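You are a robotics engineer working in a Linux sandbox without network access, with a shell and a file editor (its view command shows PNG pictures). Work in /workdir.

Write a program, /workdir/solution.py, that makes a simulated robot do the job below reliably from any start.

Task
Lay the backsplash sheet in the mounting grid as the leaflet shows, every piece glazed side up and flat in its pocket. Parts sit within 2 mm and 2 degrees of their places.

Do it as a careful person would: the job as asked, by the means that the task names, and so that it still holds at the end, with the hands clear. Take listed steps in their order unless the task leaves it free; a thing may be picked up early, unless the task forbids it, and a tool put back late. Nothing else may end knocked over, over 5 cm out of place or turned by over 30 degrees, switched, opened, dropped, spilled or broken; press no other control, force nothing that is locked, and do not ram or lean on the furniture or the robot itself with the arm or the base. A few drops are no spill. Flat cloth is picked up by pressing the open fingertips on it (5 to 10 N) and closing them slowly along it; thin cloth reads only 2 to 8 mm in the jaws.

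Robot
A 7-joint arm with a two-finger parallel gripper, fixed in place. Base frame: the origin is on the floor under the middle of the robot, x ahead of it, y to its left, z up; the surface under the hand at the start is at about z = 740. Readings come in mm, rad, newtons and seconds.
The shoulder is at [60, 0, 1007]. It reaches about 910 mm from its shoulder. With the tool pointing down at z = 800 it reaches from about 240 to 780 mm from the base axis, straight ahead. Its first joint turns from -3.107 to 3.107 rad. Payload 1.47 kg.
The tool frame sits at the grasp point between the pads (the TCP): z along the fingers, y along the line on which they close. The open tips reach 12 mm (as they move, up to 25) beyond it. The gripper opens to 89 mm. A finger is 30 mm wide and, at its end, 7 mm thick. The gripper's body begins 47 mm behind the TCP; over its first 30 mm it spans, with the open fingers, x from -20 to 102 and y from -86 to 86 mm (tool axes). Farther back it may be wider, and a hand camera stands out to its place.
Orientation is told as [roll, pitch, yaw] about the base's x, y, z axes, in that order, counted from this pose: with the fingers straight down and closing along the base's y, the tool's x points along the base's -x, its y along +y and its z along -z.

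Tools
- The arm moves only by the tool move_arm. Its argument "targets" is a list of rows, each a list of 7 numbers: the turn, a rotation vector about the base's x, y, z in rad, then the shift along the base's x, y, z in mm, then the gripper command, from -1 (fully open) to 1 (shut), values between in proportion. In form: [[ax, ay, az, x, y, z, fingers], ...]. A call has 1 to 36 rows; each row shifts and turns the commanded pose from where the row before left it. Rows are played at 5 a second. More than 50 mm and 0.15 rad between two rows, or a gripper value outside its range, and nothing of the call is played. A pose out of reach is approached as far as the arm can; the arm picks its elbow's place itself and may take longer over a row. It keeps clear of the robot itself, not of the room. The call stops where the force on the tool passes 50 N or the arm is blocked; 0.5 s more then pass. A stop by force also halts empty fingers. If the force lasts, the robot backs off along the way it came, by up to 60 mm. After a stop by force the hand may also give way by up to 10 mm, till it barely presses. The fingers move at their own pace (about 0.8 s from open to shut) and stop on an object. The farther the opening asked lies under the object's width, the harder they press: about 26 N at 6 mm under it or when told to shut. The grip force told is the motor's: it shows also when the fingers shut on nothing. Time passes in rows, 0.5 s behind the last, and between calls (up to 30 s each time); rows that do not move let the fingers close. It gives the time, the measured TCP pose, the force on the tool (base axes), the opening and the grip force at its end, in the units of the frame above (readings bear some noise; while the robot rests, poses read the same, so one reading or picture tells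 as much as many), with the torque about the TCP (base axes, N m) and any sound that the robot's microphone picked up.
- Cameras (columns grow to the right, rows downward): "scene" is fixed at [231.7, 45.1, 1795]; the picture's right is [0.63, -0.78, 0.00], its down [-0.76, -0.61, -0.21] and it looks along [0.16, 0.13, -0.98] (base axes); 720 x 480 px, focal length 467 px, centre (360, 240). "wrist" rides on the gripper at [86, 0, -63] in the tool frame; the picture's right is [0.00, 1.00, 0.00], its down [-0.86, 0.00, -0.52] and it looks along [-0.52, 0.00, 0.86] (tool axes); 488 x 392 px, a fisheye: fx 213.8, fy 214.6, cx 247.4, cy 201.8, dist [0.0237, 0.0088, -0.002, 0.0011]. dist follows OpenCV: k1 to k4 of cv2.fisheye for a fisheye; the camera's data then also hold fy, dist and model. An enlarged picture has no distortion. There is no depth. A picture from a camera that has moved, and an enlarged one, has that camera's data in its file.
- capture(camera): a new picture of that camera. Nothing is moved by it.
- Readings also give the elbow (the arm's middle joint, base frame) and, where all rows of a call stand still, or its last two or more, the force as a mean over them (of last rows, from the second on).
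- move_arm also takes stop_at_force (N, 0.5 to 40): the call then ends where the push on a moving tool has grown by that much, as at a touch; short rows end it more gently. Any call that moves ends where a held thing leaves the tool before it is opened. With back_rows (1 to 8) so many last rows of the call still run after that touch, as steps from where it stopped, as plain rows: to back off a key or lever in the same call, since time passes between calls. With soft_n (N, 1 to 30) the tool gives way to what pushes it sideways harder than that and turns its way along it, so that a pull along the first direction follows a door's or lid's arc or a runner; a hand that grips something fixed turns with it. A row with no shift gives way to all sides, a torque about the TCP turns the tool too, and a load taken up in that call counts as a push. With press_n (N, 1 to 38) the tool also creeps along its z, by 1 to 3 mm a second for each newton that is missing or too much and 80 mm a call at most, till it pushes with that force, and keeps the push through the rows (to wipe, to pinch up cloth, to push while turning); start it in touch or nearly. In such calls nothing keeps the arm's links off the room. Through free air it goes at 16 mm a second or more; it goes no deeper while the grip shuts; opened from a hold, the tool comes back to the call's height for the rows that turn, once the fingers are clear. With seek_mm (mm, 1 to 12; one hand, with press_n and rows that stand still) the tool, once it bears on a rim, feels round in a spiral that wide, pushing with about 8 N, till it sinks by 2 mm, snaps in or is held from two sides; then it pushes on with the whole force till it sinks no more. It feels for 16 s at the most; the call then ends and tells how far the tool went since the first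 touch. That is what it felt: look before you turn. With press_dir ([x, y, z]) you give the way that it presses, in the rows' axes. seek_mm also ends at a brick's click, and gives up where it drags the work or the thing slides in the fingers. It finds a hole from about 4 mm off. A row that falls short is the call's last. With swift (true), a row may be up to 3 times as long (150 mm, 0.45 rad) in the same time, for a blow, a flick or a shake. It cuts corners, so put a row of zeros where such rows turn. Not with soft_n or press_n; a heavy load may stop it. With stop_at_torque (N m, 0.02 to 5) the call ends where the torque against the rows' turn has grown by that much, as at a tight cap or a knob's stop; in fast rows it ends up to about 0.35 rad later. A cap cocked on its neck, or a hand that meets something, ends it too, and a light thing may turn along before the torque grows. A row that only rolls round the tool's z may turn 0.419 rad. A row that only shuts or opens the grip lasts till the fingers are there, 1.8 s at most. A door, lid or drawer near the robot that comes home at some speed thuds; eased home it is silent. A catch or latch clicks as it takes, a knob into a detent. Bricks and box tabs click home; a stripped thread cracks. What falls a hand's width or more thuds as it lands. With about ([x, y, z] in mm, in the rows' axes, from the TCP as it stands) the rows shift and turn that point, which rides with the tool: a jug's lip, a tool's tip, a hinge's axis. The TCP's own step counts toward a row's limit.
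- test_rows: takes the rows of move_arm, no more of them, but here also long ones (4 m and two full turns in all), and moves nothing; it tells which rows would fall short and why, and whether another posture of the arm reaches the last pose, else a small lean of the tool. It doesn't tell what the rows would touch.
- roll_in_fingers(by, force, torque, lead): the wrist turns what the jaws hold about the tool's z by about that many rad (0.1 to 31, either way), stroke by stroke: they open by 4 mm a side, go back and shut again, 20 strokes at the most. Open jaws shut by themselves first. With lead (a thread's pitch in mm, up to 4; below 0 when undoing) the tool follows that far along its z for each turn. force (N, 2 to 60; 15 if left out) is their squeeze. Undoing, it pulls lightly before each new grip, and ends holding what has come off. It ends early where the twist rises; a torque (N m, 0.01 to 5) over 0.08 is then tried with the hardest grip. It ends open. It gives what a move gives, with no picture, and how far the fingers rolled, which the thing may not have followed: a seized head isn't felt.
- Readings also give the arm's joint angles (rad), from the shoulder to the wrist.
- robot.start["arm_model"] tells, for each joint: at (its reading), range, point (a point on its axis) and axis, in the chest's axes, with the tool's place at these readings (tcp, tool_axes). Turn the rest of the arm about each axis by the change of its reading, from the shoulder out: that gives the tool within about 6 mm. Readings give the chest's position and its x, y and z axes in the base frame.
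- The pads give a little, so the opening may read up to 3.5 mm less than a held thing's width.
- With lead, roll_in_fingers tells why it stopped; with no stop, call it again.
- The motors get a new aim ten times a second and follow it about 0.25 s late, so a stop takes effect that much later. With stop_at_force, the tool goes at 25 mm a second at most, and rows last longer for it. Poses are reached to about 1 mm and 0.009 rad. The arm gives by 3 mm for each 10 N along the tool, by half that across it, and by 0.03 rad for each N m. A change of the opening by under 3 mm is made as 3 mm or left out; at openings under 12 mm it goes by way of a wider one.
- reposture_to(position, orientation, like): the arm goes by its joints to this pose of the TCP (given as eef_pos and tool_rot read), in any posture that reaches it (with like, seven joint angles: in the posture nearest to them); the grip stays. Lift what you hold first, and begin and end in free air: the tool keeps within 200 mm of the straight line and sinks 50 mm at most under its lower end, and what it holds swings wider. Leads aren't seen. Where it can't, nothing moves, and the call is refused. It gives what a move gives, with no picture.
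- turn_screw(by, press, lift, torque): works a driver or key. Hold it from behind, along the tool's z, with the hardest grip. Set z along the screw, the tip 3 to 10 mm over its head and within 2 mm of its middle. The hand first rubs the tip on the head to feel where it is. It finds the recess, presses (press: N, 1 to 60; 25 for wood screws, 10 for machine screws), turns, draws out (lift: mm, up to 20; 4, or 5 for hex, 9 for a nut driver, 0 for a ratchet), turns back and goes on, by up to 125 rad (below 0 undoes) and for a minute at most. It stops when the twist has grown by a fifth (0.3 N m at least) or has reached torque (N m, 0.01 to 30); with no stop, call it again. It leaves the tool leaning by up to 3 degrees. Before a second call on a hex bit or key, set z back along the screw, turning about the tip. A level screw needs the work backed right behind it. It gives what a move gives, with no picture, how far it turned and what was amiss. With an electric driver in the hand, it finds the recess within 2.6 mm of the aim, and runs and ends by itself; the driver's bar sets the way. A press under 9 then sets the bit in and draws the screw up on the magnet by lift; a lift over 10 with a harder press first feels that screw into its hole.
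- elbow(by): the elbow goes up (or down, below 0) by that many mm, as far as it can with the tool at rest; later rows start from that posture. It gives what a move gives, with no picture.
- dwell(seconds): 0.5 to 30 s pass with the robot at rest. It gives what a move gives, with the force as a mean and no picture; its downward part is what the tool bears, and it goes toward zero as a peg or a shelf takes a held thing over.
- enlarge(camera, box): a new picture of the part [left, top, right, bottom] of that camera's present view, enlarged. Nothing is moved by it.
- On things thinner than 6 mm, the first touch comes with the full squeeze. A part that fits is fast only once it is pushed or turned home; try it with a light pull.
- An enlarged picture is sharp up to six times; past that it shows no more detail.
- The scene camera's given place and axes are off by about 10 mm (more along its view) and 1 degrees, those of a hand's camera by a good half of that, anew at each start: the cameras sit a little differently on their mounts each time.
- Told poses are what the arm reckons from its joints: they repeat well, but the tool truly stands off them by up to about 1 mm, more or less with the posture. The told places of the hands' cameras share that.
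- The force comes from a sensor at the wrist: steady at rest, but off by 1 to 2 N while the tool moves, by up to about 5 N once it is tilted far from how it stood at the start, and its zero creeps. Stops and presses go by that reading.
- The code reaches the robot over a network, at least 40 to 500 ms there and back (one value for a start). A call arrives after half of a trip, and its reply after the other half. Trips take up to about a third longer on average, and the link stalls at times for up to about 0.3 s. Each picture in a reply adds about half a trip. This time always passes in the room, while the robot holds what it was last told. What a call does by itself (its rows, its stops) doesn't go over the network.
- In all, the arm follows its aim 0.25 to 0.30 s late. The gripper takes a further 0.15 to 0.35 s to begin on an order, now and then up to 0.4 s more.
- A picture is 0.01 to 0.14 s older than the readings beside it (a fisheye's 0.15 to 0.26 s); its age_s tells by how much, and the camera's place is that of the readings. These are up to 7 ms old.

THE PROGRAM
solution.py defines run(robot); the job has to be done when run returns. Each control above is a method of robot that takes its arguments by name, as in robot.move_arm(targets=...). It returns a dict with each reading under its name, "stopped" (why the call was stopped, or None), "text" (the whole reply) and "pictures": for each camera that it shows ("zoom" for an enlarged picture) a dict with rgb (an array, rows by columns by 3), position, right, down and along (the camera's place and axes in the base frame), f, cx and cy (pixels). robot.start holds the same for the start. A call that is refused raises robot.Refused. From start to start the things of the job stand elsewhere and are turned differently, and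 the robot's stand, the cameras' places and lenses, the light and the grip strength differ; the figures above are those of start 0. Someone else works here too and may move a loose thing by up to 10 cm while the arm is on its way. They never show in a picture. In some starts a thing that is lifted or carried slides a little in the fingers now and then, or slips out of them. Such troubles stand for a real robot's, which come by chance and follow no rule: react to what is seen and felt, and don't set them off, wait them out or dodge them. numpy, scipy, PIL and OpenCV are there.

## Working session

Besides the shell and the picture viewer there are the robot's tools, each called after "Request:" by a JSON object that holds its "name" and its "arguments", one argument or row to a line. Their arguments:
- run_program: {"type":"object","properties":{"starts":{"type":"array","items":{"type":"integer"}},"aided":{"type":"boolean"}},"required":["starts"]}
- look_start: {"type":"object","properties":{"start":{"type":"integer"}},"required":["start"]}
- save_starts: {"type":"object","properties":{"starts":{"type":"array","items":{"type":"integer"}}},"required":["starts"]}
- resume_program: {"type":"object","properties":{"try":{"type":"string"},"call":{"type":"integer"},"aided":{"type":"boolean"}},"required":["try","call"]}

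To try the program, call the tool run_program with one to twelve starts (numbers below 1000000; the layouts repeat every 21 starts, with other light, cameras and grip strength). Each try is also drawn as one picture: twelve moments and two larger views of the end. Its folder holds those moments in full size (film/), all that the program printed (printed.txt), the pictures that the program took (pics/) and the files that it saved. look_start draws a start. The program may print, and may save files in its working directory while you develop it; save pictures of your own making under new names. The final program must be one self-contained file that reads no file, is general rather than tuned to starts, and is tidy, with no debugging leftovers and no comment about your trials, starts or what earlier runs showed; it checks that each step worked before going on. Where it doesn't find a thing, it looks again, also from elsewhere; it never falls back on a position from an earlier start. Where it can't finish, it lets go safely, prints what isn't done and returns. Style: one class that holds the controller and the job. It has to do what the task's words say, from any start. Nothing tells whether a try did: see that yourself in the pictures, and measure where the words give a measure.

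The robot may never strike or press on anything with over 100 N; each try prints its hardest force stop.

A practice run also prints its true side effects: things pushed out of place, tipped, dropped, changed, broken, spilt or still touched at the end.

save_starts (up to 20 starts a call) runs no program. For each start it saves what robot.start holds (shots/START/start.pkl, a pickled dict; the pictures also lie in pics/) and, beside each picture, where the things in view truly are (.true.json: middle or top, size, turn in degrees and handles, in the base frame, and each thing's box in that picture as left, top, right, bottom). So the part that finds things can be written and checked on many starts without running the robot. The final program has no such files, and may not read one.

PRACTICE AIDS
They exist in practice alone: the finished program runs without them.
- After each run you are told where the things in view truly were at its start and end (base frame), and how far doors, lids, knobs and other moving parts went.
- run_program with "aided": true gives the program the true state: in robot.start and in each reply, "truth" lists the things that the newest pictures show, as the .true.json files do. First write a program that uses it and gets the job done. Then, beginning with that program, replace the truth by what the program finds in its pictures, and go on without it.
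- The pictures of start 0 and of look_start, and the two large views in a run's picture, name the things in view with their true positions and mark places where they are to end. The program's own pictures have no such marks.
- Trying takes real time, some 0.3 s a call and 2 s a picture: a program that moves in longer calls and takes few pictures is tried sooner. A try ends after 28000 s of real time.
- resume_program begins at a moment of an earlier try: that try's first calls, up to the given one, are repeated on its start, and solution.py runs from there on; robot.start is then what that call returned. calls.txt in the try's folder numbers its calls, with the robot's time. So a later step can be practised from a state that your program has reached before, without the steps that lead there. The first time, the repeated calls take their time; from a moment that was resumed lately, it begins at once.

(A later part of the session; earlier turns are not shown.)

View /workdir/tmp/m.png

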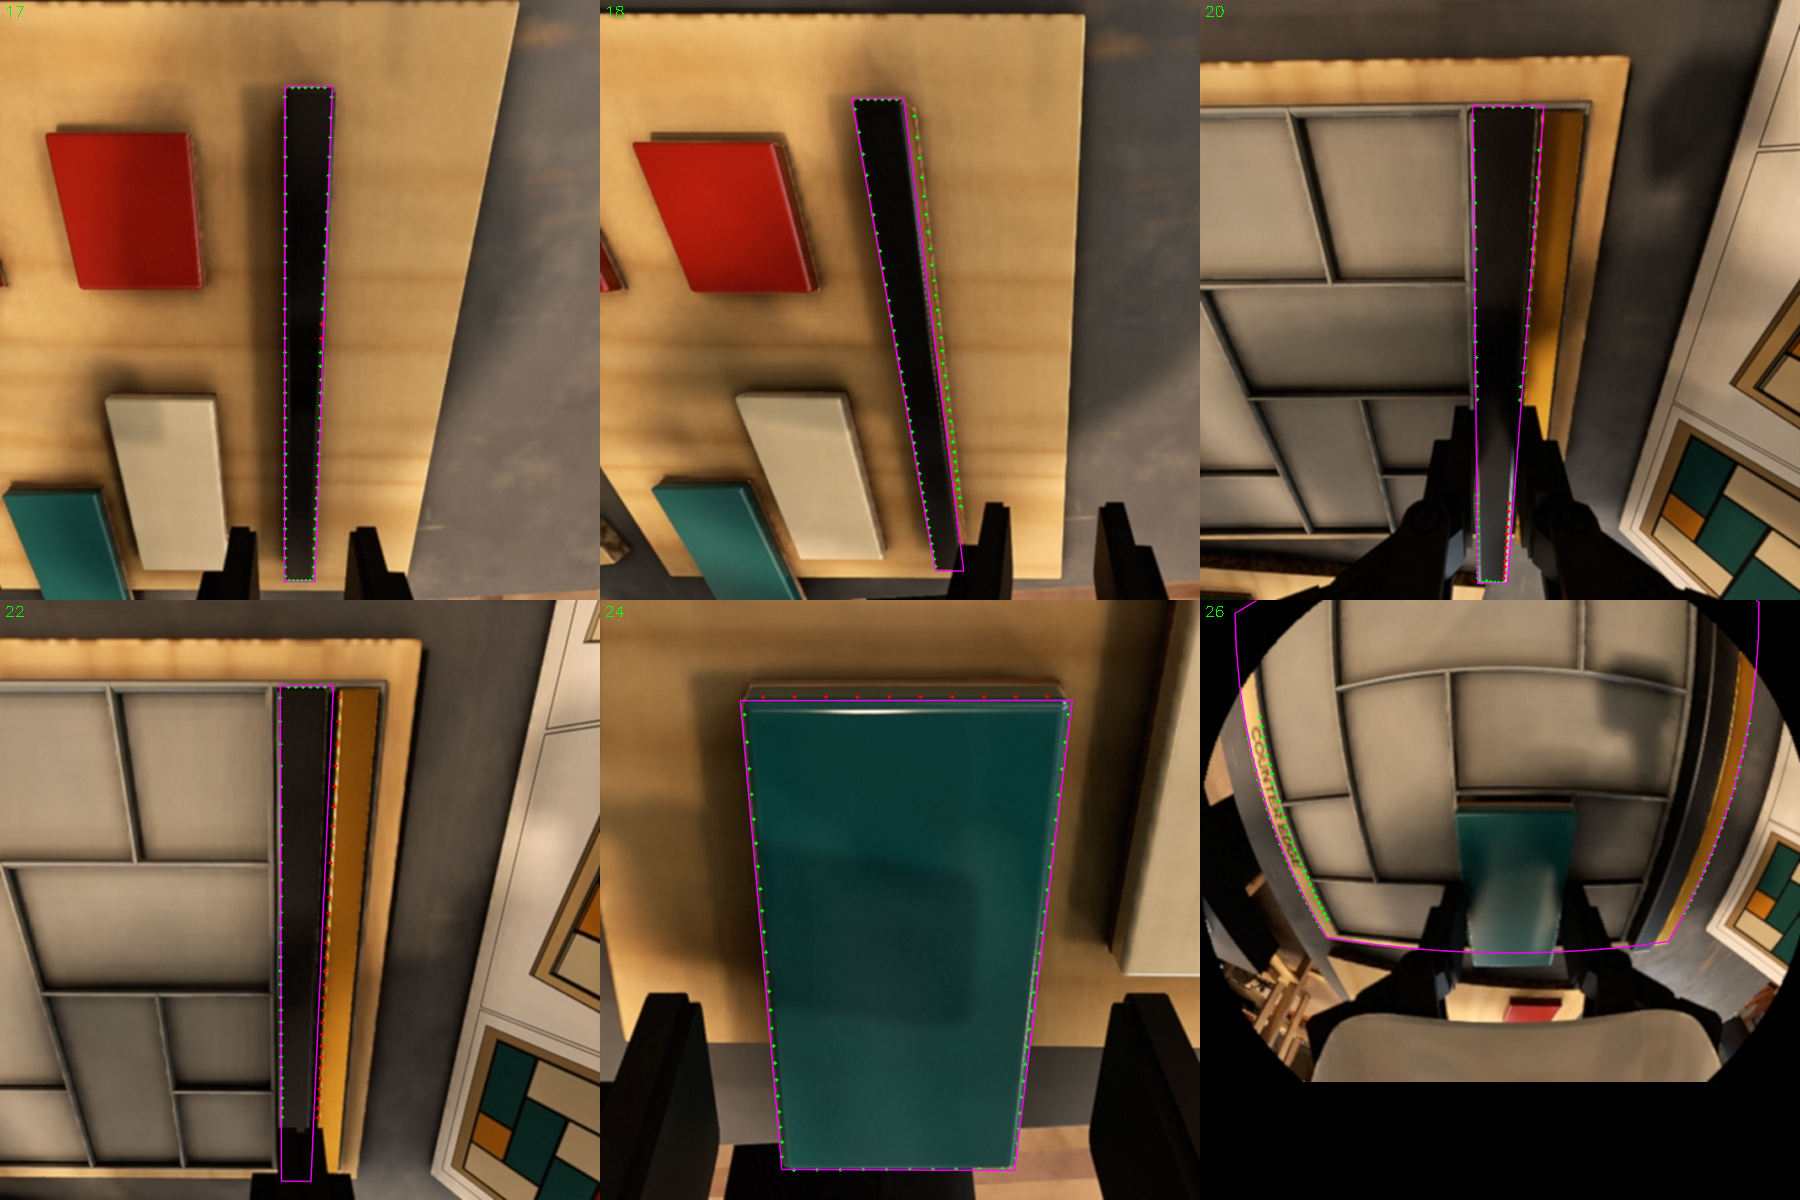

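```bash
cd /workdir; ls; cat build.sh; wc -l src/*
```

```text
__pycache__
build.sh
dev
pics
runs
shots
solution.py
src
start0
tmp
#!/bin/bash
# build.sh [dev]  -> solution.py
cd /workdir/src
cat a_head.py b_arm.py c_see.py d_find.py e_plan.py f_job.py > ../solution.py
[ "$1" = dev ] && cat z_dev.py >> ../solution.py
python3 -m py_compile ../solution.py && wc -l ../solution.py
  117 src/a_head.py
  235 src/b_arm.py
  219 src/c_see.py
  138 src/d_find.py
  163 src/e_plan.py
  414 src/f_job.py
   67 src/z_dev.py
 1353 total
```

```bash
cd /workdir; cat src/a_head.py src/b_arm.py
```

```text
"""Lay a backsplash sheet in its mounting grid, guided by the wrist camera and by touch.

Lengths are in mm, angles in rad, and poses are 4 x 4 matrices in the base frame. A piece's frame
lies at its middle, x along its length and z out of its glazed face. The grid's frame lies at the
middle of the pocket floor, with y pointing away from the counter edge.
"""
from types import SimpleNamespace

import cv2
import numpy as np
from scipy.optimize import linprog
from scipy.spatial.transform import Rotation

# The sheet: the pieces' sizes, and the pockets (kind, x, y, turn) step by step as in the leaflet.
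SIZES = {"trim": (204, 12, 12), "liner": (204, 16, 16), "teal": (100, 48, 10),
         "cream": (100, 48, 10), "red": (48, 48, 10), "amber": (48, 48, 10)}
ACROSS = np.pi / 2
STEPS = [[("trim", 0, 118, 0)],
         [("liner", 0, 100, 0)],
         [("teal", 52, 12, 0), ("teal", 0, -40, 0), ("teal", -52, -92, 0)],
         [("cream", -78, -14, ACROSS), ("cream", -26, 38, ACROSS), ("cream", 78, -66, ACROSS)],
         [("red", -78, 64, 0), ("red", 26, 64, 0), ("amber", 78, 64, 0), ("amber", 26, -92, 0)]]
GRID_SIZE = (232, 276, 12)
BOARD_SIZE = (244, 250, 12)
RIB_HEIGHT = 5
OUTER_RIBS = (104, 126, 104, 118)     # from the grid's middle, along +x, +y, -x and -y
LEAFLET_SIZE = (420, 193, 265)
LEAFLET_SLOPE = 0.35                  # how far its face recedes for each mm of height

# The robot.
SHOULDER = np.array([60.0, 0.0, 1007.0])
UPPER_ARM, FOREARM, WRIST_BACK, WRIST_ASIDE = 297.7, 351.2, 247.0, 76.0
FULL_OPENING = 89.2
GRIP_DEPTH = {"trim": 5.5, "liner": 6.0}     # tiles: TILE_GRIP, so the fingers clear their neighbours
TILE_GRIP = 4.0
JAW_PLAY = 10.0                       # how much wider than a piece the jaws open
TABLE_HEIGHT = 740.0                  # until it has been felt
TOOL_DOWN = np.diag([-1.0, 1.0, -1.0])
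X, Y, Z = np.eye(3)
SIDES = (X, Y, -X, -Y)


def unit(v):
    return v / max(np.linalg.norm(v), 1e-9)


def wrap(angle):
    return (angle + np.pi) % (2 * np.pi) - np.pi


def ramp(value, low, high):
    """0 at low, 1 at high and linear between them."""
    return np.clip((value - low) / (high - low), 0, 1)


def turn(vector):
    return Rotation.from_rotvec(vector).as_matrix()


def pose(place=(0, 0, 0), axes=np.eye(3)):
    result = np.eye(4)
    result[:3, :3], result[:3, 3] = axes, place
    return result


def level(x, y, z, yaw=0.0):
    return pose((x, y, z), turn(Z * yaw))


def inverse(frame):
    return np.linalg.inv(frame)


def put(frame, points):
    """Points given in a frame, as seen from outside it."""
    return np.asarray(points, float) @ frame[:3, :3].T + frame[:3, 3]


def offset(start, end):
    """The shift and the rotation vector from one pose to another, in the first one's axes."""
    change = inverse(start) @ end
    return np.r_[change[:3, 3], Rotation.from_matrix(change[:3, :3]).as_rotvec()]


def nudged(frame, change):
    return frame @ pose(change[:3], turn(change[3:]))


def moved(frame, shift):
    return pose(shift) @ frame


def bearing(point):
    """The direction from the shoulder to a point, seen from above."""
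    return np.arctan2(point[1] - SHOULDER[1], point[0] - SHOULDER[0])


def heading(angle):
    return np.array([np.cos(angle), np.sin(angle), 0.0])


def yaw_of(frame):
    return np.arctan2(frame[1, 0], frame[0, 0])


def tilt_of(frame):
    return np.arccos(min(abs(frame[2, 2]), 1.0))


def lattice(xs, ys, zs):
    return np.stack(np.meshgrid(xs, ys, zs, indexing="ij"), -1).reshape(-1, 3).astype(float)


def corners(size):
    return lattice(*[(-side / 2, side / 2) for side in size])


class SheetLayer:
    """Finds the grid and the pieces, and lays the pieces one by one."""

    def __init__(self, robot):
        self.robot = robot
        self.reading = robot.start
        self.aim = self.hand                        # the commanded pose
        self.jaws = self.reading["opening"]         # the commanded opening
        self.mount = np.eye(4)                      # the camera's true pose in its told one
        self.cast = np.array([0.1, 0.13])           # the tones of a grey thing
        self.table = TABLE_HEIGHT
        self.first_view = self.view_of(robot.start["pictures"]["wrist"])
        self.camera = inverse(self.hand) @ self.first_view.told
        self.grid = None
        self.leaflet, self.boards, self.loose = [], [], []
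        self.held = None
        self.trail = []
        self.pockets = [SimpleNamespace(kind=kind, place=level(x, y, SIZES[kind][2] / 2, angle),
                                        step=number, filled=False)
                        for number, step in enumerate(STEPS) for kind, x, y, angle in step]

    # ------------------------------------------------------------------ the hand's shape

    @property
    def hand(self):
        """The measured pose of the tool."""
        axes = Rotation.from_euler("xyz", self.reading["tool_rot"]).as_matrix()
        return pose(self.reading["eef_pos"], axes @ TOOL_DOWN)

    @staticmethod
    def tip(opening):
        """How far the fingertips stand beyond the TCP."""
        return np.sqrt(55 ** 2 - (opening / 2 - 9) ** 2) - 30

    def finger_boxes(self, hand, opening):
        """The pads and the links behind them, as boxes."""
        tip, boxes = self.tip(opening), []
        for side in (-1, 1):
            boxes.append((hand @ pose((0, side * (opening / 2 + 6.5), tip - 20)), (32, 14, 42)))
            boxes.append((hand @ pose((0, side * (opening / 2 + 24), tip - 66)), (42, 46, 64)))
        return boxes

    def finger_points(self, opening):
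        """Points on the fingers' ends, in the tool frame."""
        xs, tip, inner = np.linspace(-15, 15, 5), self.tip(opening), opening / 2
        return np.vstack([lattice(xs, (inner + out, -inner - out), [tip - back])
                          for out, back in ((0, 0), (3.5, 0), (7, 0), (10, 10), (14, 25))])

    def hand_points(self, opening):
        """Points on the fingers, their links, the camera and the wrist, in the tool frame."""
        links = opening / 2 + 42
        return np.vstack([self.finger_points(opening),
                          lattice((-20, 20), (-links, links), (-40, -80)),
                          lattice((70, 106), (-22, 22), (-44, -88)),
                          lattice((-45, 0, 45), (-45, 0, 45), (-80, -150, -240))])

    @staticmethod
    def posed(place, facing, lean=np.zeros(3)):
        """A tool pose, from the direction that the camera stands out in and a lean from upright."""
        return pose(place, turn(lean) @ turn(Z * (facing + np.pi)) @ TOOL_DOWN)

    @staticmethod
    def unposed(hand):
        """Place, facing and lean of a tool pose; the facing stays within the wrist's travel."""
        axis = np.cross(-Z, hand[:3, 2])
        lean = unit(axis) * np.arctan2(np.linalg.norm(axis), -hand[2, 2])
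        ahead = bearing(hand[:3, 3])
        return np.r_[hand[:3, 3], ahead + wrap(yaw_of(turn(-lean) @ hand[:3, :3]) - ahead), lean]

    def wrist_centre(self, hand):
        """Where the forearm ends for a tool pose, from the shoulder."""
        out, along = heading(bearing(hand[:3, 3])), hand[:3, 2]
        aside = unit(out - along * (out @ along))
        return hand[:3, 3] - WRIST_BACK * along - WRIST_ASIDE * aside - SHOULDER

    def twist(self, hand):
        """How far the last joint is turned from its middle."""
        return bearing(hand[:3, 3]) - self.unposed(hand)[3]

    def within_reach(self, hand, spare=4.0):
        return (np.linalg.norm(self.wrist_centre(hand)) < UPPER_ARM + FOREARM - spare
                and np.hypot(*hand[:2, 3]) > 260 and abs(self.twist(hand)) < 2.5)

    def clears_leaflet(self, hand, opening, load=np.zeros((0, 3)), margin=4.0):
        """Whether the hand, and points that it carries, stay off the leaflet."""
        points = put(hand, np.vstack([self.hand_points(opening), load]))
        return all((np.abs(put(inverse(frame), points)) - size / 2).max(1).min() > margin
                   for frame, size in self.leaflet)

    # ------------------------------------------------------------------ moving

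    def between(self, start, end, stride=45.0):
        """Poses a row apart that lead from one pose to another."""
        first = self.unposed(start)
        change = self.unposed(end) - first
        angle = abs(change[3]) + np.linalg.norm(change[4:])
        count = int(np.ceil(max(np.linalg.norm(change[:3]) / stride, angle / 0.13, 1e-3)))
        states = first + np.outer(np.arange(1, count + 1) / count, change)
        return [self.posed(state[:3], state[3], state[4:]) for state in states]

    def follow(self, *stations, stride=45.0, rest=1, **options):
        """Move through poses, pausing at each; returns whether the last one was reached."""
        path = [self.aim]
        for number, station in enumerate(stations, 1):
            path += self.between(path[-1], station, stride)
            path += [station] * (rest if number == len(stations) else 1)
        grip = float(np.clip(1 - 2 * self.jaws / FULL_OPENING, -1, 1))
        for first in range(0, len(path) - 1, 36):
            part = path[first:first + 37]
            rows = [[*Rotation.from_matrix(b[:3, :3] @ a[:3, :3].T).as_rotvec().tolist(),
                     *(b[:3, 3] - a[:3, 3]).tolist(), grip] for a, b in zip(part, part[1:])]
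            self.reading = self.robot.move_arm(targets=rows, **options)
            if self.reading["stopped"] or "out of reach" in self.reading["text"]:
                self.aim = self.hand
                return False
            self.aim = self.hand if "press_n" in options else part[-1]
        return True

    def go(self, *stations, **options):
        """Move where nothing should be met."""
        if not self.follow(*stations, **options):
            raise RuntimeError(self.reading["stopped"] or "a pose was out of reach")

    def set_jaws(self, opening):
        self.jaws = opening
        self.go(self.aim)

    def reposture(self, hand):
        """Go to a pose by the joints, into the posture with the elbow up and straight behind it."""
        wrist, ahead = self.wrist_centre(hand), bearing(hand[:3, 3])
        span = min(np.linalg.norm(wrist), UPPER_ARM + FOREARM - 1)
        elbow = np.arccos((UPPER_ARM ** 2 + FOREARM ** 2 - span ** 2) / (2 * UPPER_ARM * FOREARM))
        rise = np.arccos((UPPER_ARM ** 2 + span ** 2 - FOREARM ** 2) / (2 * UPPER_ARM * span))
        second = np.arctan2(np.hypot(*wrist[:2]), wrist[2]) - rise - 0.177
        fourth = np.pi + 0.4 - elbow
        sixth = np.pi - second - fourth - np.arcsin(heading(ahead) @ hand[:3, 2])
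        self.reading = self.robot.reposture_to(
            position=hand[:3, 3].tolist(),
            orientation=Rotation.from_matrix(hand[:3, :3] @ TOOL_DOWN).as_euler("xyz").tolist(),
            like=np.array([ahead, second, 0, fourth, 0, sixth, self.twist(hand)]).tolist())
        self.aim = self.hand if self.reading["stopped"] else hand

    def load(self):
        """Points on the held piece, in the tool frame."""
        if self.held is None:
            return np.zeros((0, 3))
        return put(self.held.in_hand, self.footprint(self.held.kind, 25))

    def lifted(self, hand, height):
        """The pose raised until the fingers and their load are at a height; drawn in if need be."""
        lowest = put(hand, np.vstack([self.finger_points(self.jaws), self.load()]))[:, 2].min()
        hand = moved(hand, Z * max(height - lowest, 0))
        inward = -heading(bearing(hand[:3, 3]))
        for _ in range(20):
            if np.linalg.norm(self.wrist_centre(hand)) > UPPER_ARM + FOREARM - 2:
                hand = moved(hand, inward * 4)
        return hand

    def travel(self, goal, **options):
        """Go over everything that lies on the table and round the leaflet to a pose."""
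        load, stride = self.load(), 30.0 if self.held else 45.0
        if self.held:
            swept = [put(hand, load) for hand in [self.aim] + self.between(self.aim, goal, 15.0)]
            height = self.ground(np.vstack(swept), self.boxes(), 30).max() + 8
        else:
            height = self.table + 55
        start, end = self.lifted(self.aim, height), self.lifted(goal, height)
        middle = (self.unposed(start) + self.unposed(end)) / 2
        middle = self.posed(middle[:3], middle[3], middle[4:])
        inward = -heading(bearing(middle[:3, 3]))
        routes = [[start, end]]
        routes += [[start, moved(middle, inward * way), end] for way in (40, -40, 80, -80)]
        routes += [[start, moved(start, inward * way), moved(end, inward * way), end]
                   for way in (40, 80, 130)]
        for route in routes:
            route = [self.lifted(hand, height) for hand in route]
            path = [hand for a, b in zip(route, route[1:]) for hand in self.between(a, b, stride)]
            if all(np.hypot(*hand[:2, 3]) > 250 and self.clears_leaflet(hand, self.jaws, load, 2.0)
                   for hand in path):
                break
        else:
            raise RuntimeError("no way round the leaflet")
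        stations = route + [goal]
        distinct = [b for a, b in zip([self.aim] + stations, stations)
                    if np.abs(a - b).max() > 1e-3]
        self.go(*(distinct or [goal]), stride=stride, **options)

    def settle(self, goal, tolerances):
        """Come down on a pose, again with a corrected aim until the joints stick close to it."""
        aim = goal
        for _ in range(5):
            if not self.follow(aim @ pose(-Z * 6), aim, stride=6.0, stop_at_force=5):
                return False
            miss = offset(self.hand, goal)
            self.trail.append(miss)
            if np.all(np.abs(miss) < tolerances):
                break
            aim = nudged(aim, miss * 0.8)
        return True

    def touch(self, distance, force=2.0):
        """Move straight down until something is felt; returns whether it was."""
        return not self.follow(moved(self.aim, -Z * distance), stride=1.0, rest=0,
                               stop_at_force=force)

    def capture(self):
        return self.view_of(self.robot.capture(camera="wrist")["pictures"]["wrist"])

    def close_up(self, points):
        """An enlarged picture that takes in some points."""
        wide = SimpleNamespace(told=self.hand @ self.camera, lens=self.first_view.lens)
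        pixels, size = self.project(wide, points), self.first_view.rgb.shape[1::-1]
        low = np.clip(pixels.min(0), 0, np.subtract(size, 40))
        high = np.clip(pixels.max(0), low + 40, size)
        reply = self.robot.enlarge(camera="wrist", box=[int(v) for v in (*low, *high)])
        return self.view_of(reply["pictures"]["zoom"])

    def viewpoint(self, points, height, facing=None, aside=0.0):
        """A tool pose from which the camera looks down on some points from a height."""
        middle = points.mean(0)
        ahead = bearing(middle)
        facings = [ahead + angle for angle in (0, 0.8, -0.8, 1.6, -1.6)]
        for back in (0, 30, 60, 100, 150):
            for angle in ([] if facing is None else [facing]) + facings:
                for lean in (0.0, 0.1, 0.2, 0.3):
                    hand = self.posed(np.zeros(3), angle, lean * heading(ahead - np.pi / 2))
                    behind = max(0, ((points - middle) @ heading(angle)).max() - 0.25 * height)
                    eye = (middle + Z * height + behind * heading(angle) - back * heading(ahead)
                           + aside * heading(angle + np.pi / 2))
                    hand = moved(hand, eye - put(hand, self.camera[:3, 3]))
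                    if self.within_reach(hand) and self.clears_leaflet(hand, self.jaws,
                                                                       self.load(), 8.0):
                        return hand
        raise RuntimeError("no place to look from")
```

```bash
cd /workdir; cat src/c_see.py src/d_find.py
```

```text
    # ------------------------------------------------------------------ pictures

    def view_of(self, picture):
        """A picture with the camera's told pose and with what hides things in it."""
        u, _, v = np.linalg.svd(np.transpose([picture[k] for k in ("right", "down", "along")]))
        return SimpleNamespace(rgb=np.float32(picture["rgb"]), lens=picture,
                               told=pose(picture["position"], u @ v), hand=self.hand,
                               blockers=self.finger_boxes(self.hand, self.reading["opening"]))

    def project(self, view, points):
        """Pixels of points in the base frame."""
        q = put(inverse(view.told @ self.mount), points)
        lens = view.lens
        if "dist" in lens:
            radius = np.hypot(q[..., 0], q[..., 1]) + 1e-9
            angle = np.arctan2(radius, q[..., 2])
            scale = angle * np.polyval([*lens["dist"][::-1], 1], angle ** 2) / radius
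        else:
            scale = 1 / np.maximum(q[..., 2], 1e-3)
        return np.stack([lens["f"] * q[..., 0] * scale + lens["cx"] - 0.5,
                         lens.get("fy", lens["f"]) * q[..., 1] * scale + lens["cy"] - 0.5], -1)

    def eye(self, view):
        return (view.told @ self.mount)[:3, 3]

    def sample(self, view, points):
        """Colours at an array of points."""
        pixels = np.float32(self.project(view, points))
        rows = pixels.reshape(len(pixels), -1, 2)
        colours = cv2.remap(view.rgb, rows, None, cv2.INTER_LINEAR)
        return colours.reshape(*pixels.shape[:-1], 3)

    def visible(self, view, points, blockers=()):
        """Which points lie in the picture with no finger or other box in front of them."""
        pixels = self.project(view, points)
        seen = np.all((pixels > 3) & (pixels < np.array(view.rgb.shape[1::-1]) - 4), -1)
        if "dist" in view.lens:
            seen &= np.linalg.norm(pixels - (view.lens["cx"], view.lens["cy"]), axis=-1) < 228
        rays = points - self.eye(view)
        seen &= rays @ view.hand[:3, 2] > 0.33 * np.linalg.norm(rays, axis=-1)
        for frame, size in (*view.blockers, *blockers):
            start = put(inverse(frame), self.eye(view))
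            way = rays @ frame[:3, :3] + 1e-9
            middle, half = -start / way, np.abs(np.divide(size, 2) / way)
            enter, leave = (middle - half).max(-1), (middle + half).min(-1)
            seen &= (enter > leave) | (enter > 1) | (leave < 0)
        return seen

    def tones(self, rgb):
        """Redness, yellowness and lightness, freed of the colour cast and of the exposure curve."""
        red, green, blue = np.moveaxis(np.log((rgb + 8) / (300 - rgb)), -1, 0)
        return red - green - self.cast[0], green - blue - self.cast[1], (red + green + blue) / 3

    def likeness(self, kind, rgb, grey):
        """How much colours look like a material, 0 to 1; grey is the table's lightness."""
        red, yellow, light = self.tones(rgb)
        light = light - grey
        if kind == "teal":
            return ramp(red, -0.14, -0.32)
        if kind == "red":
            return ramp(red - yellow, 0.3, 0.6)
        if kind == "amber":
            return ramp(yellow, 0.95, 1.3) * ramp(yellow - red, 0.4, 0.7)
        if kind == "trim":
            return ramp(yellow, 0.8, 1.1) * ramp(yellow - red, 0.3, 0.55)
        if kind == "liner":
            return ramp(light, -0.3, -1.1) * ramp(np.abs(red), 0.55, 0.3)
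        if kind == "cream":
            tinted = np.maximum(ramp(yellow, 0.15, 0.25), ramp(light, 2.0, 2.5))
            return (tinted * ramp(light, 0.4, 0.8) * ramp(yellow + red, 0.88, 0.68)
                    * ramp(red, -0.3, -0.18))
        return (ramp(yellow, 0.33, 0.52) * ramp(yellow, 1.05, 0.85) * ramp(red, 0.8, 0.6)
                * ramp(red, 0.05, 0.18) * ramp(light, -1.0, -0.5))

    # ------------------------------------------------------------------ fitting edges

    def trace(self, view, frame, edge, reach, likeness, blockers):
        """Find a straight edge within reach of where a pose puts it.

        Returns how many of its points should show and, for each that does, a row of the point (own
        frame), its plane of sight's outward normal (camera frame), the radius and the uncertainty.
        """
        nothing = np.zeros((0, 8))
        eye, axes = self.eye(view), frame[:3, :3]
        normals = [unit(np.cross(put(frame, p) - eye, axes @ edge.along)) for p in edge.section]
        normal = normals[0] * np.sign(normals[0] @ axes @ edge.outward or 1.0)
        middle = max(edge.section, key=lambda p: edge.side * normal @ (axes @ p))
        spots = np.linspace(-0.5, 0.5, int(np.clip(edge.length / 4, 6, 36)))
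        local = middle + np.outer(spots * edge.length, edge.along)
        points = put(frame, local) + edge.radius * normal
        seen = self.visible(view, points + normal, blockers) & self.visible(view, points, blockers)
        if seen.sum() < 4:
            return 0, nothing
        spots, local, points = spots[seen], local[seen], points[seen]
        pixel = 1 / np.linalg.norm(self.project(view, points + normal)
                                   - self.project(view, points), axis=1)

        step = max(np.median(pixel) / 2, reach / 16)
        steps, window = int(np.ceil(reach / step)), max(3, int(0.3 * min(reach, 8) / step))
        shifts = np.arange(-steps - window - 3, steps + window + 4) * step
        spread = np.linspace(-0.4, 0.4, 5) * min(edge.length / 6, 4)
        strip = self.sample(view, points[:, None, None] + shifts[:, None, None] * normal
                            + spread[:, None] * (axes @ edge.along)).mean(2)
        like = likeness(strip)
        fall = np.r_[np.ones(window), 0, -np.ones(window)][None] / window
        change = np.linalg.norm(np.gradient(np.log(strip + 20), axis=1), axis=2)
        evidence = cv2.filter2D(np.float32(like), -1, fall) + 0.5 * change / (change + 0.1)

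        ends = np.arange(-steps, steps + 1)
        share = ramp(spots, spots[0], spots[-1])
        lines = np.rint(ends[:, None, None] * (1 - share) + ends[:, None] * share)
        lines = lines.astype(int).reshape(-1, len(spots)) + len(shifts) // 2
        rows = np.arange(len(spots))
        support = evidence[rows, lines].mean(1)
        if support.max() < 0.25:
            return len(spots), nothing

        near = strip[rows[:, None], lines[support.argmax()][:, None] + np.arange(-4, 5)]
        contrast = near[:, -2:].mean(1) - near[:, :2].mean(1)
        slope = np.maximum(np.einsum("ijk,ik->ij", np.diff(near, axis=1), contrast), 0) ** 2 + 1e-9
        found = shifts[lines[support.argmax()]] + step * (slope @ np.arange(-3.5, 4)) / slope.sum(1)
        sharp = np.linalg.norm(contrast, axis=1) > 10
        planes = np.cross(points + found[:, None] * normal - eye, axes @ edge.along)
        planes *= (np.sign(planes @ normal) / np.linalg.norm(planes, axis=1))[:, None]
        error = edge.error + 0.2 * np.maximum(pixel, step)
        return len(spots), np.c_[local, planes @ (view.told @ self.mount)[:3, :3],
                                 np.full(len(local), edge.radius), error][sharp]

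    def solve(self, marks, frame, prior, leeway, mount_leeway=None):
        """The pose (and the camera's mount, given leeway) that best fits traced edges.

        Also returns, for each edge, how many of its points agree with that pose.
        """
        leeway = np.r_[leeway, mount_leeway or [1e-6] * 6]
        for softness in (12, 8, 5, 3, 2, 2):
            slopes, misses, agreeing = [], [], []
            for view, rows in marks:
                seen_from = inverse(view.told @ self.mount) @ frame
                local, plane, radius, error = rows[:, :3], rows[:, 3:6], rows[:, 6], rows[:, 7]
                q, own = put(seen_from, local), plane @ seen_from[:3, :3]
                miss = (np.sum(plane * q, 1) + radius) / error
                weight = np.sqrt(3 / max(len(rows), 6)) / (1 + (miss / softness) ** 2)
                slope = np.c_[own, np.cross(local, own), -plane, -np.cross(q, plane)]
                slopes.append(slope * (weight / error)[:, None] * leeway)
                misses.append(miss * weight)
                agreeing.append(np.sum(np.abs(miss) < 3.5))
            drift = np.r_[offset(prior, frame), offset(np.eye(4), self.mount)] / leeway
            if mount_leeway is None:
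                drift[6:] = 0
            change = np.linalg.lstsq(np.vstack([*slopes, np.eye(12)]),
                                     -np.concatenate([*misses, drift]), rcond=None)[0] * leeway
            frame = nudged(frame, change[:6])
            if mount_leeway:
                self.mount = nudged(self.mount, change[6:])
        return frame, np.array(agreeing)

    def fit(self, views, frame, edges, reaches, likeness, leeway, blockers=(), mount_leeway=None):
        """Fit a pose to edges in pictures, coarse to fine.

        Also returns the share of edge points that bear it out, along x or y, whichever is less.
        """
        prior = frame
        for reach in reaches:
            marks, expected, lengthwise = [], [], []
            for view in views:
                measure = likeness(view, frame)
                for edge in edges:
                    if edge.side > 0 or reach < 10:
                        count, rows = self.trace(view, frame, edge, reach, measure, blockers)
                        marks.append((view, rows))
                        expected.append(count)
                        lengthwise.append(edge.along[0] != 0)
            frame, agreeing = self.solve(marks, frame, prior, leeway, mount_leeway)
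        self.marks = marks
        shares = [agreeing[group].sum() / max(np.sum(np.array(expected)[group]), 1)
                  for group in (np.array(lengthwise), ~np.array(lengthwise))]
        return frame, min(shares)

    @staticmethod
    def edge(outward, length, section, radius=0.0, side=1, error=0.08):
        """An edge facing outward. Of the points in its cross-section (distance out, height), the
        one that stands out most in the picture (least, with side -1) is the one that shows."""
        return SimpleNamespace(outward=outward, along=np.cross(Z, outward), length=length,
                               section=[outward * out + Z * up for out, up in section],
                               radius=radius, side=side, error=error)

    def fit_grid(self, views, frame, reaches, leeway=(20, 20, 1e-3, 1e-5, 1e-5, 0.1), **more):
        """Fit the grid by the inner and outer edges of its wooden rim."""
        edges = []
        for i, out in enumerate(SIDES):
            half, length, rib = GRID_SIZE[i % 2] / 2, GRID_SIZE[1 - i % 2], OUTER_RIBS[i]
            edges.append(self.edge(out, length - 12, [(half, 0)]))
            section = [(-rib - 1.5, 0), (-rib - 1.5, RIB_HEIGHT - 1), (-rib - 0.5, RIB_HEIGHT)]
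            edges.append(self.edge(-out, length - 48, section, side=-1, error=0.7))
        return self.fit(views, frame, edges, reaches, self.wood_measure, leeway, **more)

    def fit_piece(self, views, kind, frame, reaches, leeway, blockers=()):
        """Fit a piece by the outline of its glaze, a box with rounded edges."""
        size = SIZES[kind]
        radius, biscuit = (0.4, 0) if kind == "trim" else (1.3, 3)
        top, bottom = size[2] / 2 - radius, biscuit + radius - size[2] / 2
        edges = [self.edge(out, size[1 - i % 2] - 5,
                           [(size[i % 2] / 2 - radius, up) for up in (top, bottom)], radius,
                           error=0.15)
                 for i, out in enumerate(SIDES)]

        def likeness(view, at):
            light = np.median(self.tones(self.sample(view, self.face_points(kind, at)))[2])
            grey = light + (1.3 if kind == "liner" else -1.7)
            return lambda rgb: self.likeness(kind, rgb, grey)

        return self.fit(views, frame, edges, reaches, likeness, leeway, blockers)

    @staticmethod
    def face_points(kind, frame):
        length, width, height = SIZES[kind]
        return put(frame, lattice(np.linspace(-0.4, 0.4, 9) * length,
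                                  np.linspace(-0.25, 0.25, 3) * width, [height / 2]))

    # ------------------------------------------------------------------ finding things

    def chart(self, views, frame, xs, ys, blockers=()):
        """A map of a level plane, each cell taken from the nearest picture that shows it."""
        points = put(frame, lattice(xs, ys, [0])).reshape(len(xs), len(ys), 3)
        rgb, grey = np.zeros(points.shape, np.float32), np.zeros(points.shape[:2], np.float32)
        nearest = np.full(points.shape[:2], np.inf)
        for view in views:
            colours, seen = self.sample(view, points), self.visible(view, points, blockers)
            red, yellow, light = self.tones(colours)
            table = seen & (np.abs(red) < 0.12) & (np.abs(yellow) < 0.12)
            distance = np.linalg.norm(points - self.eye(view), axis=-1)
            use = seen & (distance < nearest)
            rgb[use], nearest[use] = colours[use], distance[use]
            grey[use] = np.percentile(light[table], 40) if table.any() else -1.0
        return SimpleNamespace(rgb=rgb, grey=grey, seen=np.isfinite(nearest), points=points,
                               frame=frame, cell=xs[1] - xs[0])

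    def field(self, chart, kind):
        return np.float32(self.likeness(kind, chart.rgb, chart.grey) * chart.seen)

    @staticmethod
    def match(chart, field, bands, turns, count=1):
        """The best (score, pose) pairs for a template in a map.

        Bands are rectangles (length, width, shift along y, weight); each counts with the mean
        of the field over what the ones before it leave free.
        """
        half = int(max(np.hypot(b[0] / 2, b[1] / 2 + abs(b[2])) for b in bands) / chart.cell) + 2
        xs, ys = np.mgrid[-half:half + 1, -half:half + 1] * chart.cell
        scores = []
        for angle in turns:
            u, v = xs * np.cos(angle) + ys * np.sin(angle), ys * np.cos(angle) - xs * np.sin(angle)
            kernel, taken = 0, 0
            for length, width, shift, weight in bands:
                inside = np.minimum(length / 2 - np.abs(u), width / 2 - np.abs(v - shift))
                band = np.clip(ramp(inside, -chart.cell / 2, chart.cell / 2) - taken, 0, 1)
                kernel, taken = kernel + weight * band / band.sum(), taken + band
            scores.append(cv2.filter2D(field, -1, np.float32(kernel),
                                       borderType=cv2.BORDER_CONSTANT))
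        best, which = np.max(scores, 0), np.argmax(scores, 0)
        found = []
        for _ in range(count):
            cell = np.unravel_index(best.argmax(), best.shape)
            frame = level(*chart.points[cell], yaw_of(chart.frame) + turns[which[cell]])
            found.append((float(best[cell]), frame))
            local = np.abs(put(inverse(frame), chart.points))
            margin = bands[0][1] * 0.45
            best[(local[..., 0] < bands[0][0] / 2 + margin)
                 & (local[..., 1] < bands[0][1] / 2 + margin)] = -1
        return found

    def spot_grid(self, view):
        """The grid's rough pose from its wooden rim, or None if the picture doesn't show it."""
        span = np.arange(-600, 600, 4.0)
        chart = self.chart([view], level(*self.eye(view)[:2], self.table + 12), span, span)
        bands = [(180, 216, 4, -0.1), (208, 244, 4, -0.45), (232, 276, 0, 1), (254, 298, 0, -0.45)]
        score, frame = self.match(chart, self.field(chart, "wood"), bands,
                                  np.radians(np.arange(0, 360, 3)))[0]
        self.debug = score
        if (frame[:3, 3] - SHOULDER) @ frame[:3, 1] < 0:
            frame = frame @ level(0, 0, 0, np.pi)
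        return frame if score > 0.25 else None

    def bench_chart(self, views, height, cell, blockers=()):
        """A map of the work area about the grid, at a height over the table."""
        frame = self.grid @ pose(Z * (height - GRID_SIZE[2]))
        return self.chart(views, frame, np.arange(-580, 580, cell), np.arange(-280, 400, cell),
                          blockers)

    def find_leaflet(self, views):
        """The standing leaflet as a list of one leaning box, from its pale lower edge."""
        chart = self.bench_chart(views, 0, 4.0)
        red, yellow, light = self.tones(chart.rgb)
        pale = ramp(light - chart.grey, 0.3, 0.7) * ramp(red + yellow, 0.7, 0.5)
        bands = [(LEAFLET_SIZE[0], 12, 6, 1), (LEAFLET_SIZE[0] + 30, 28, -2, -1)]
        score, foot = self.match(chart, np.float32(pale * chart.seen), bands,
                                 np.radians(np.arange(-45, 46, 1.5)))[0]
        self.debug = score
        size = np.add(LEAFLET_SIZE, (20, 0, 30))
        frame = foot @ pose(axes=turn(-X * np.arctan(LEAFLET_SLOPE))) @ pose(size * (0, 0.5, 0.47))
        return [(frame, size)] if score > 0.4 else []

    def find_boards(self, views):
        """The boards that the pieces are laid out on, as boxes."""
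        chart = self.bench_chart(views, BOARD_SIZE[2], 4.0, self.leaflet + [self.grid_box()])
        length, width, height = BOARD_SIZE
        bands = [(length - 24, width - 24, 0, 0.3), (length, width, 0, 0.7),
                 (length + 20, width + 20, 0, -1)]
        edges = [self.edge(out, BOARD_SIZE[1 - i % 2] - 10, [(BOARD_SIZE[i % 2] / 2, height / 2)])
                 for i, out in enumerate(SIDES)]
        boards = []
        self.debug = []
        for score, frame in self.match(chart, self.field(chart, "wood"), bands,
                                       np.radians(np.arange(-45, 45, 2)), 2):
            self.debug.append(score)
            if score > 0.35:
                frame, _ = self.fit([self.nearest_view(views, frame)], frame @ pose(-Z * height / 2),
                                    edges, (7, 3), self.wood_measure, (5, 5, *[1e-5] * 3, 0.04))
                boards.append((frame, BOARD_SIZE))
        return boards

    def find_pieces(self, views, kind, count):
        """Rough poses of up to so many loose pieces of a kind, the most distinct first."""
        length, width, height = SIZES[kind]
        laid = [(frame, np.add(size, 4)) for frame, size in self.laid_boxes()]
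        chart = self.bench_chart(views, BOARD_SIZE[2] + height, 2.0, self.leaflet + laid)
        bands = [(length - 4, width - 2, 0, 1), (length + 8, width + 12, 0, 0),
                 (length + 22, width + 26, 0, -1)]
        turns = np.radians(np.arange(0, 90 if length == width else 180, 2 if length > 150 else 5))
        found = self.match(chart, self.field(chart, kind), bands, turns, count)
        self.debug = [s for s, _ in found]
        return [frame @ pose(-Z * height / 2) for score, frame in found if score > 0.3]

    def nearest_view(self, views, frame):
        return min(views, key=lambda view: np.linalg.norm(self.eye(view) - frame[:3, 3]))

    def wood_measure(self, view, frame):
        rim = put(frame, lattice((-111, 111), np.linspace(-120, 120, 16), [0]))
        light = self.tones(self.sample(view, rim))[2][self.visible(view, rim)]
        grey = np.median(light) - 0.8 if len(light) else -1.0
        return lambda rgb: self.likeness("wood", rgb, grey)

    def grid_box(self):
        height = GRID_SIZE[2] + RIB_HEIGHT
        return self.grid @ pose(Z * (RIB_HEIGHT - height / 2)), (*GRID_SIZE[:2], height)

    def measure_cast(self, view):
        """Take the colour cast from the grey table round the grid."""
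        span = np.arange(-300, 300, 5.0)
        chart = self.chart([view], level(*self.eye(view)[:2], self.table), span, span)
        tones = np.stack(self.tones(chart.rgb[chart.seen])[:2], -1)
        cast = np.zeros(2)
        for limit in (0.2, 0.12, 0.08):
            grey = np.abs(tones - cast).max(1) < limit
            cast = np.median(tones[grey], 0) if grey.any() else cast
        self.cast = self.cast + cast
```

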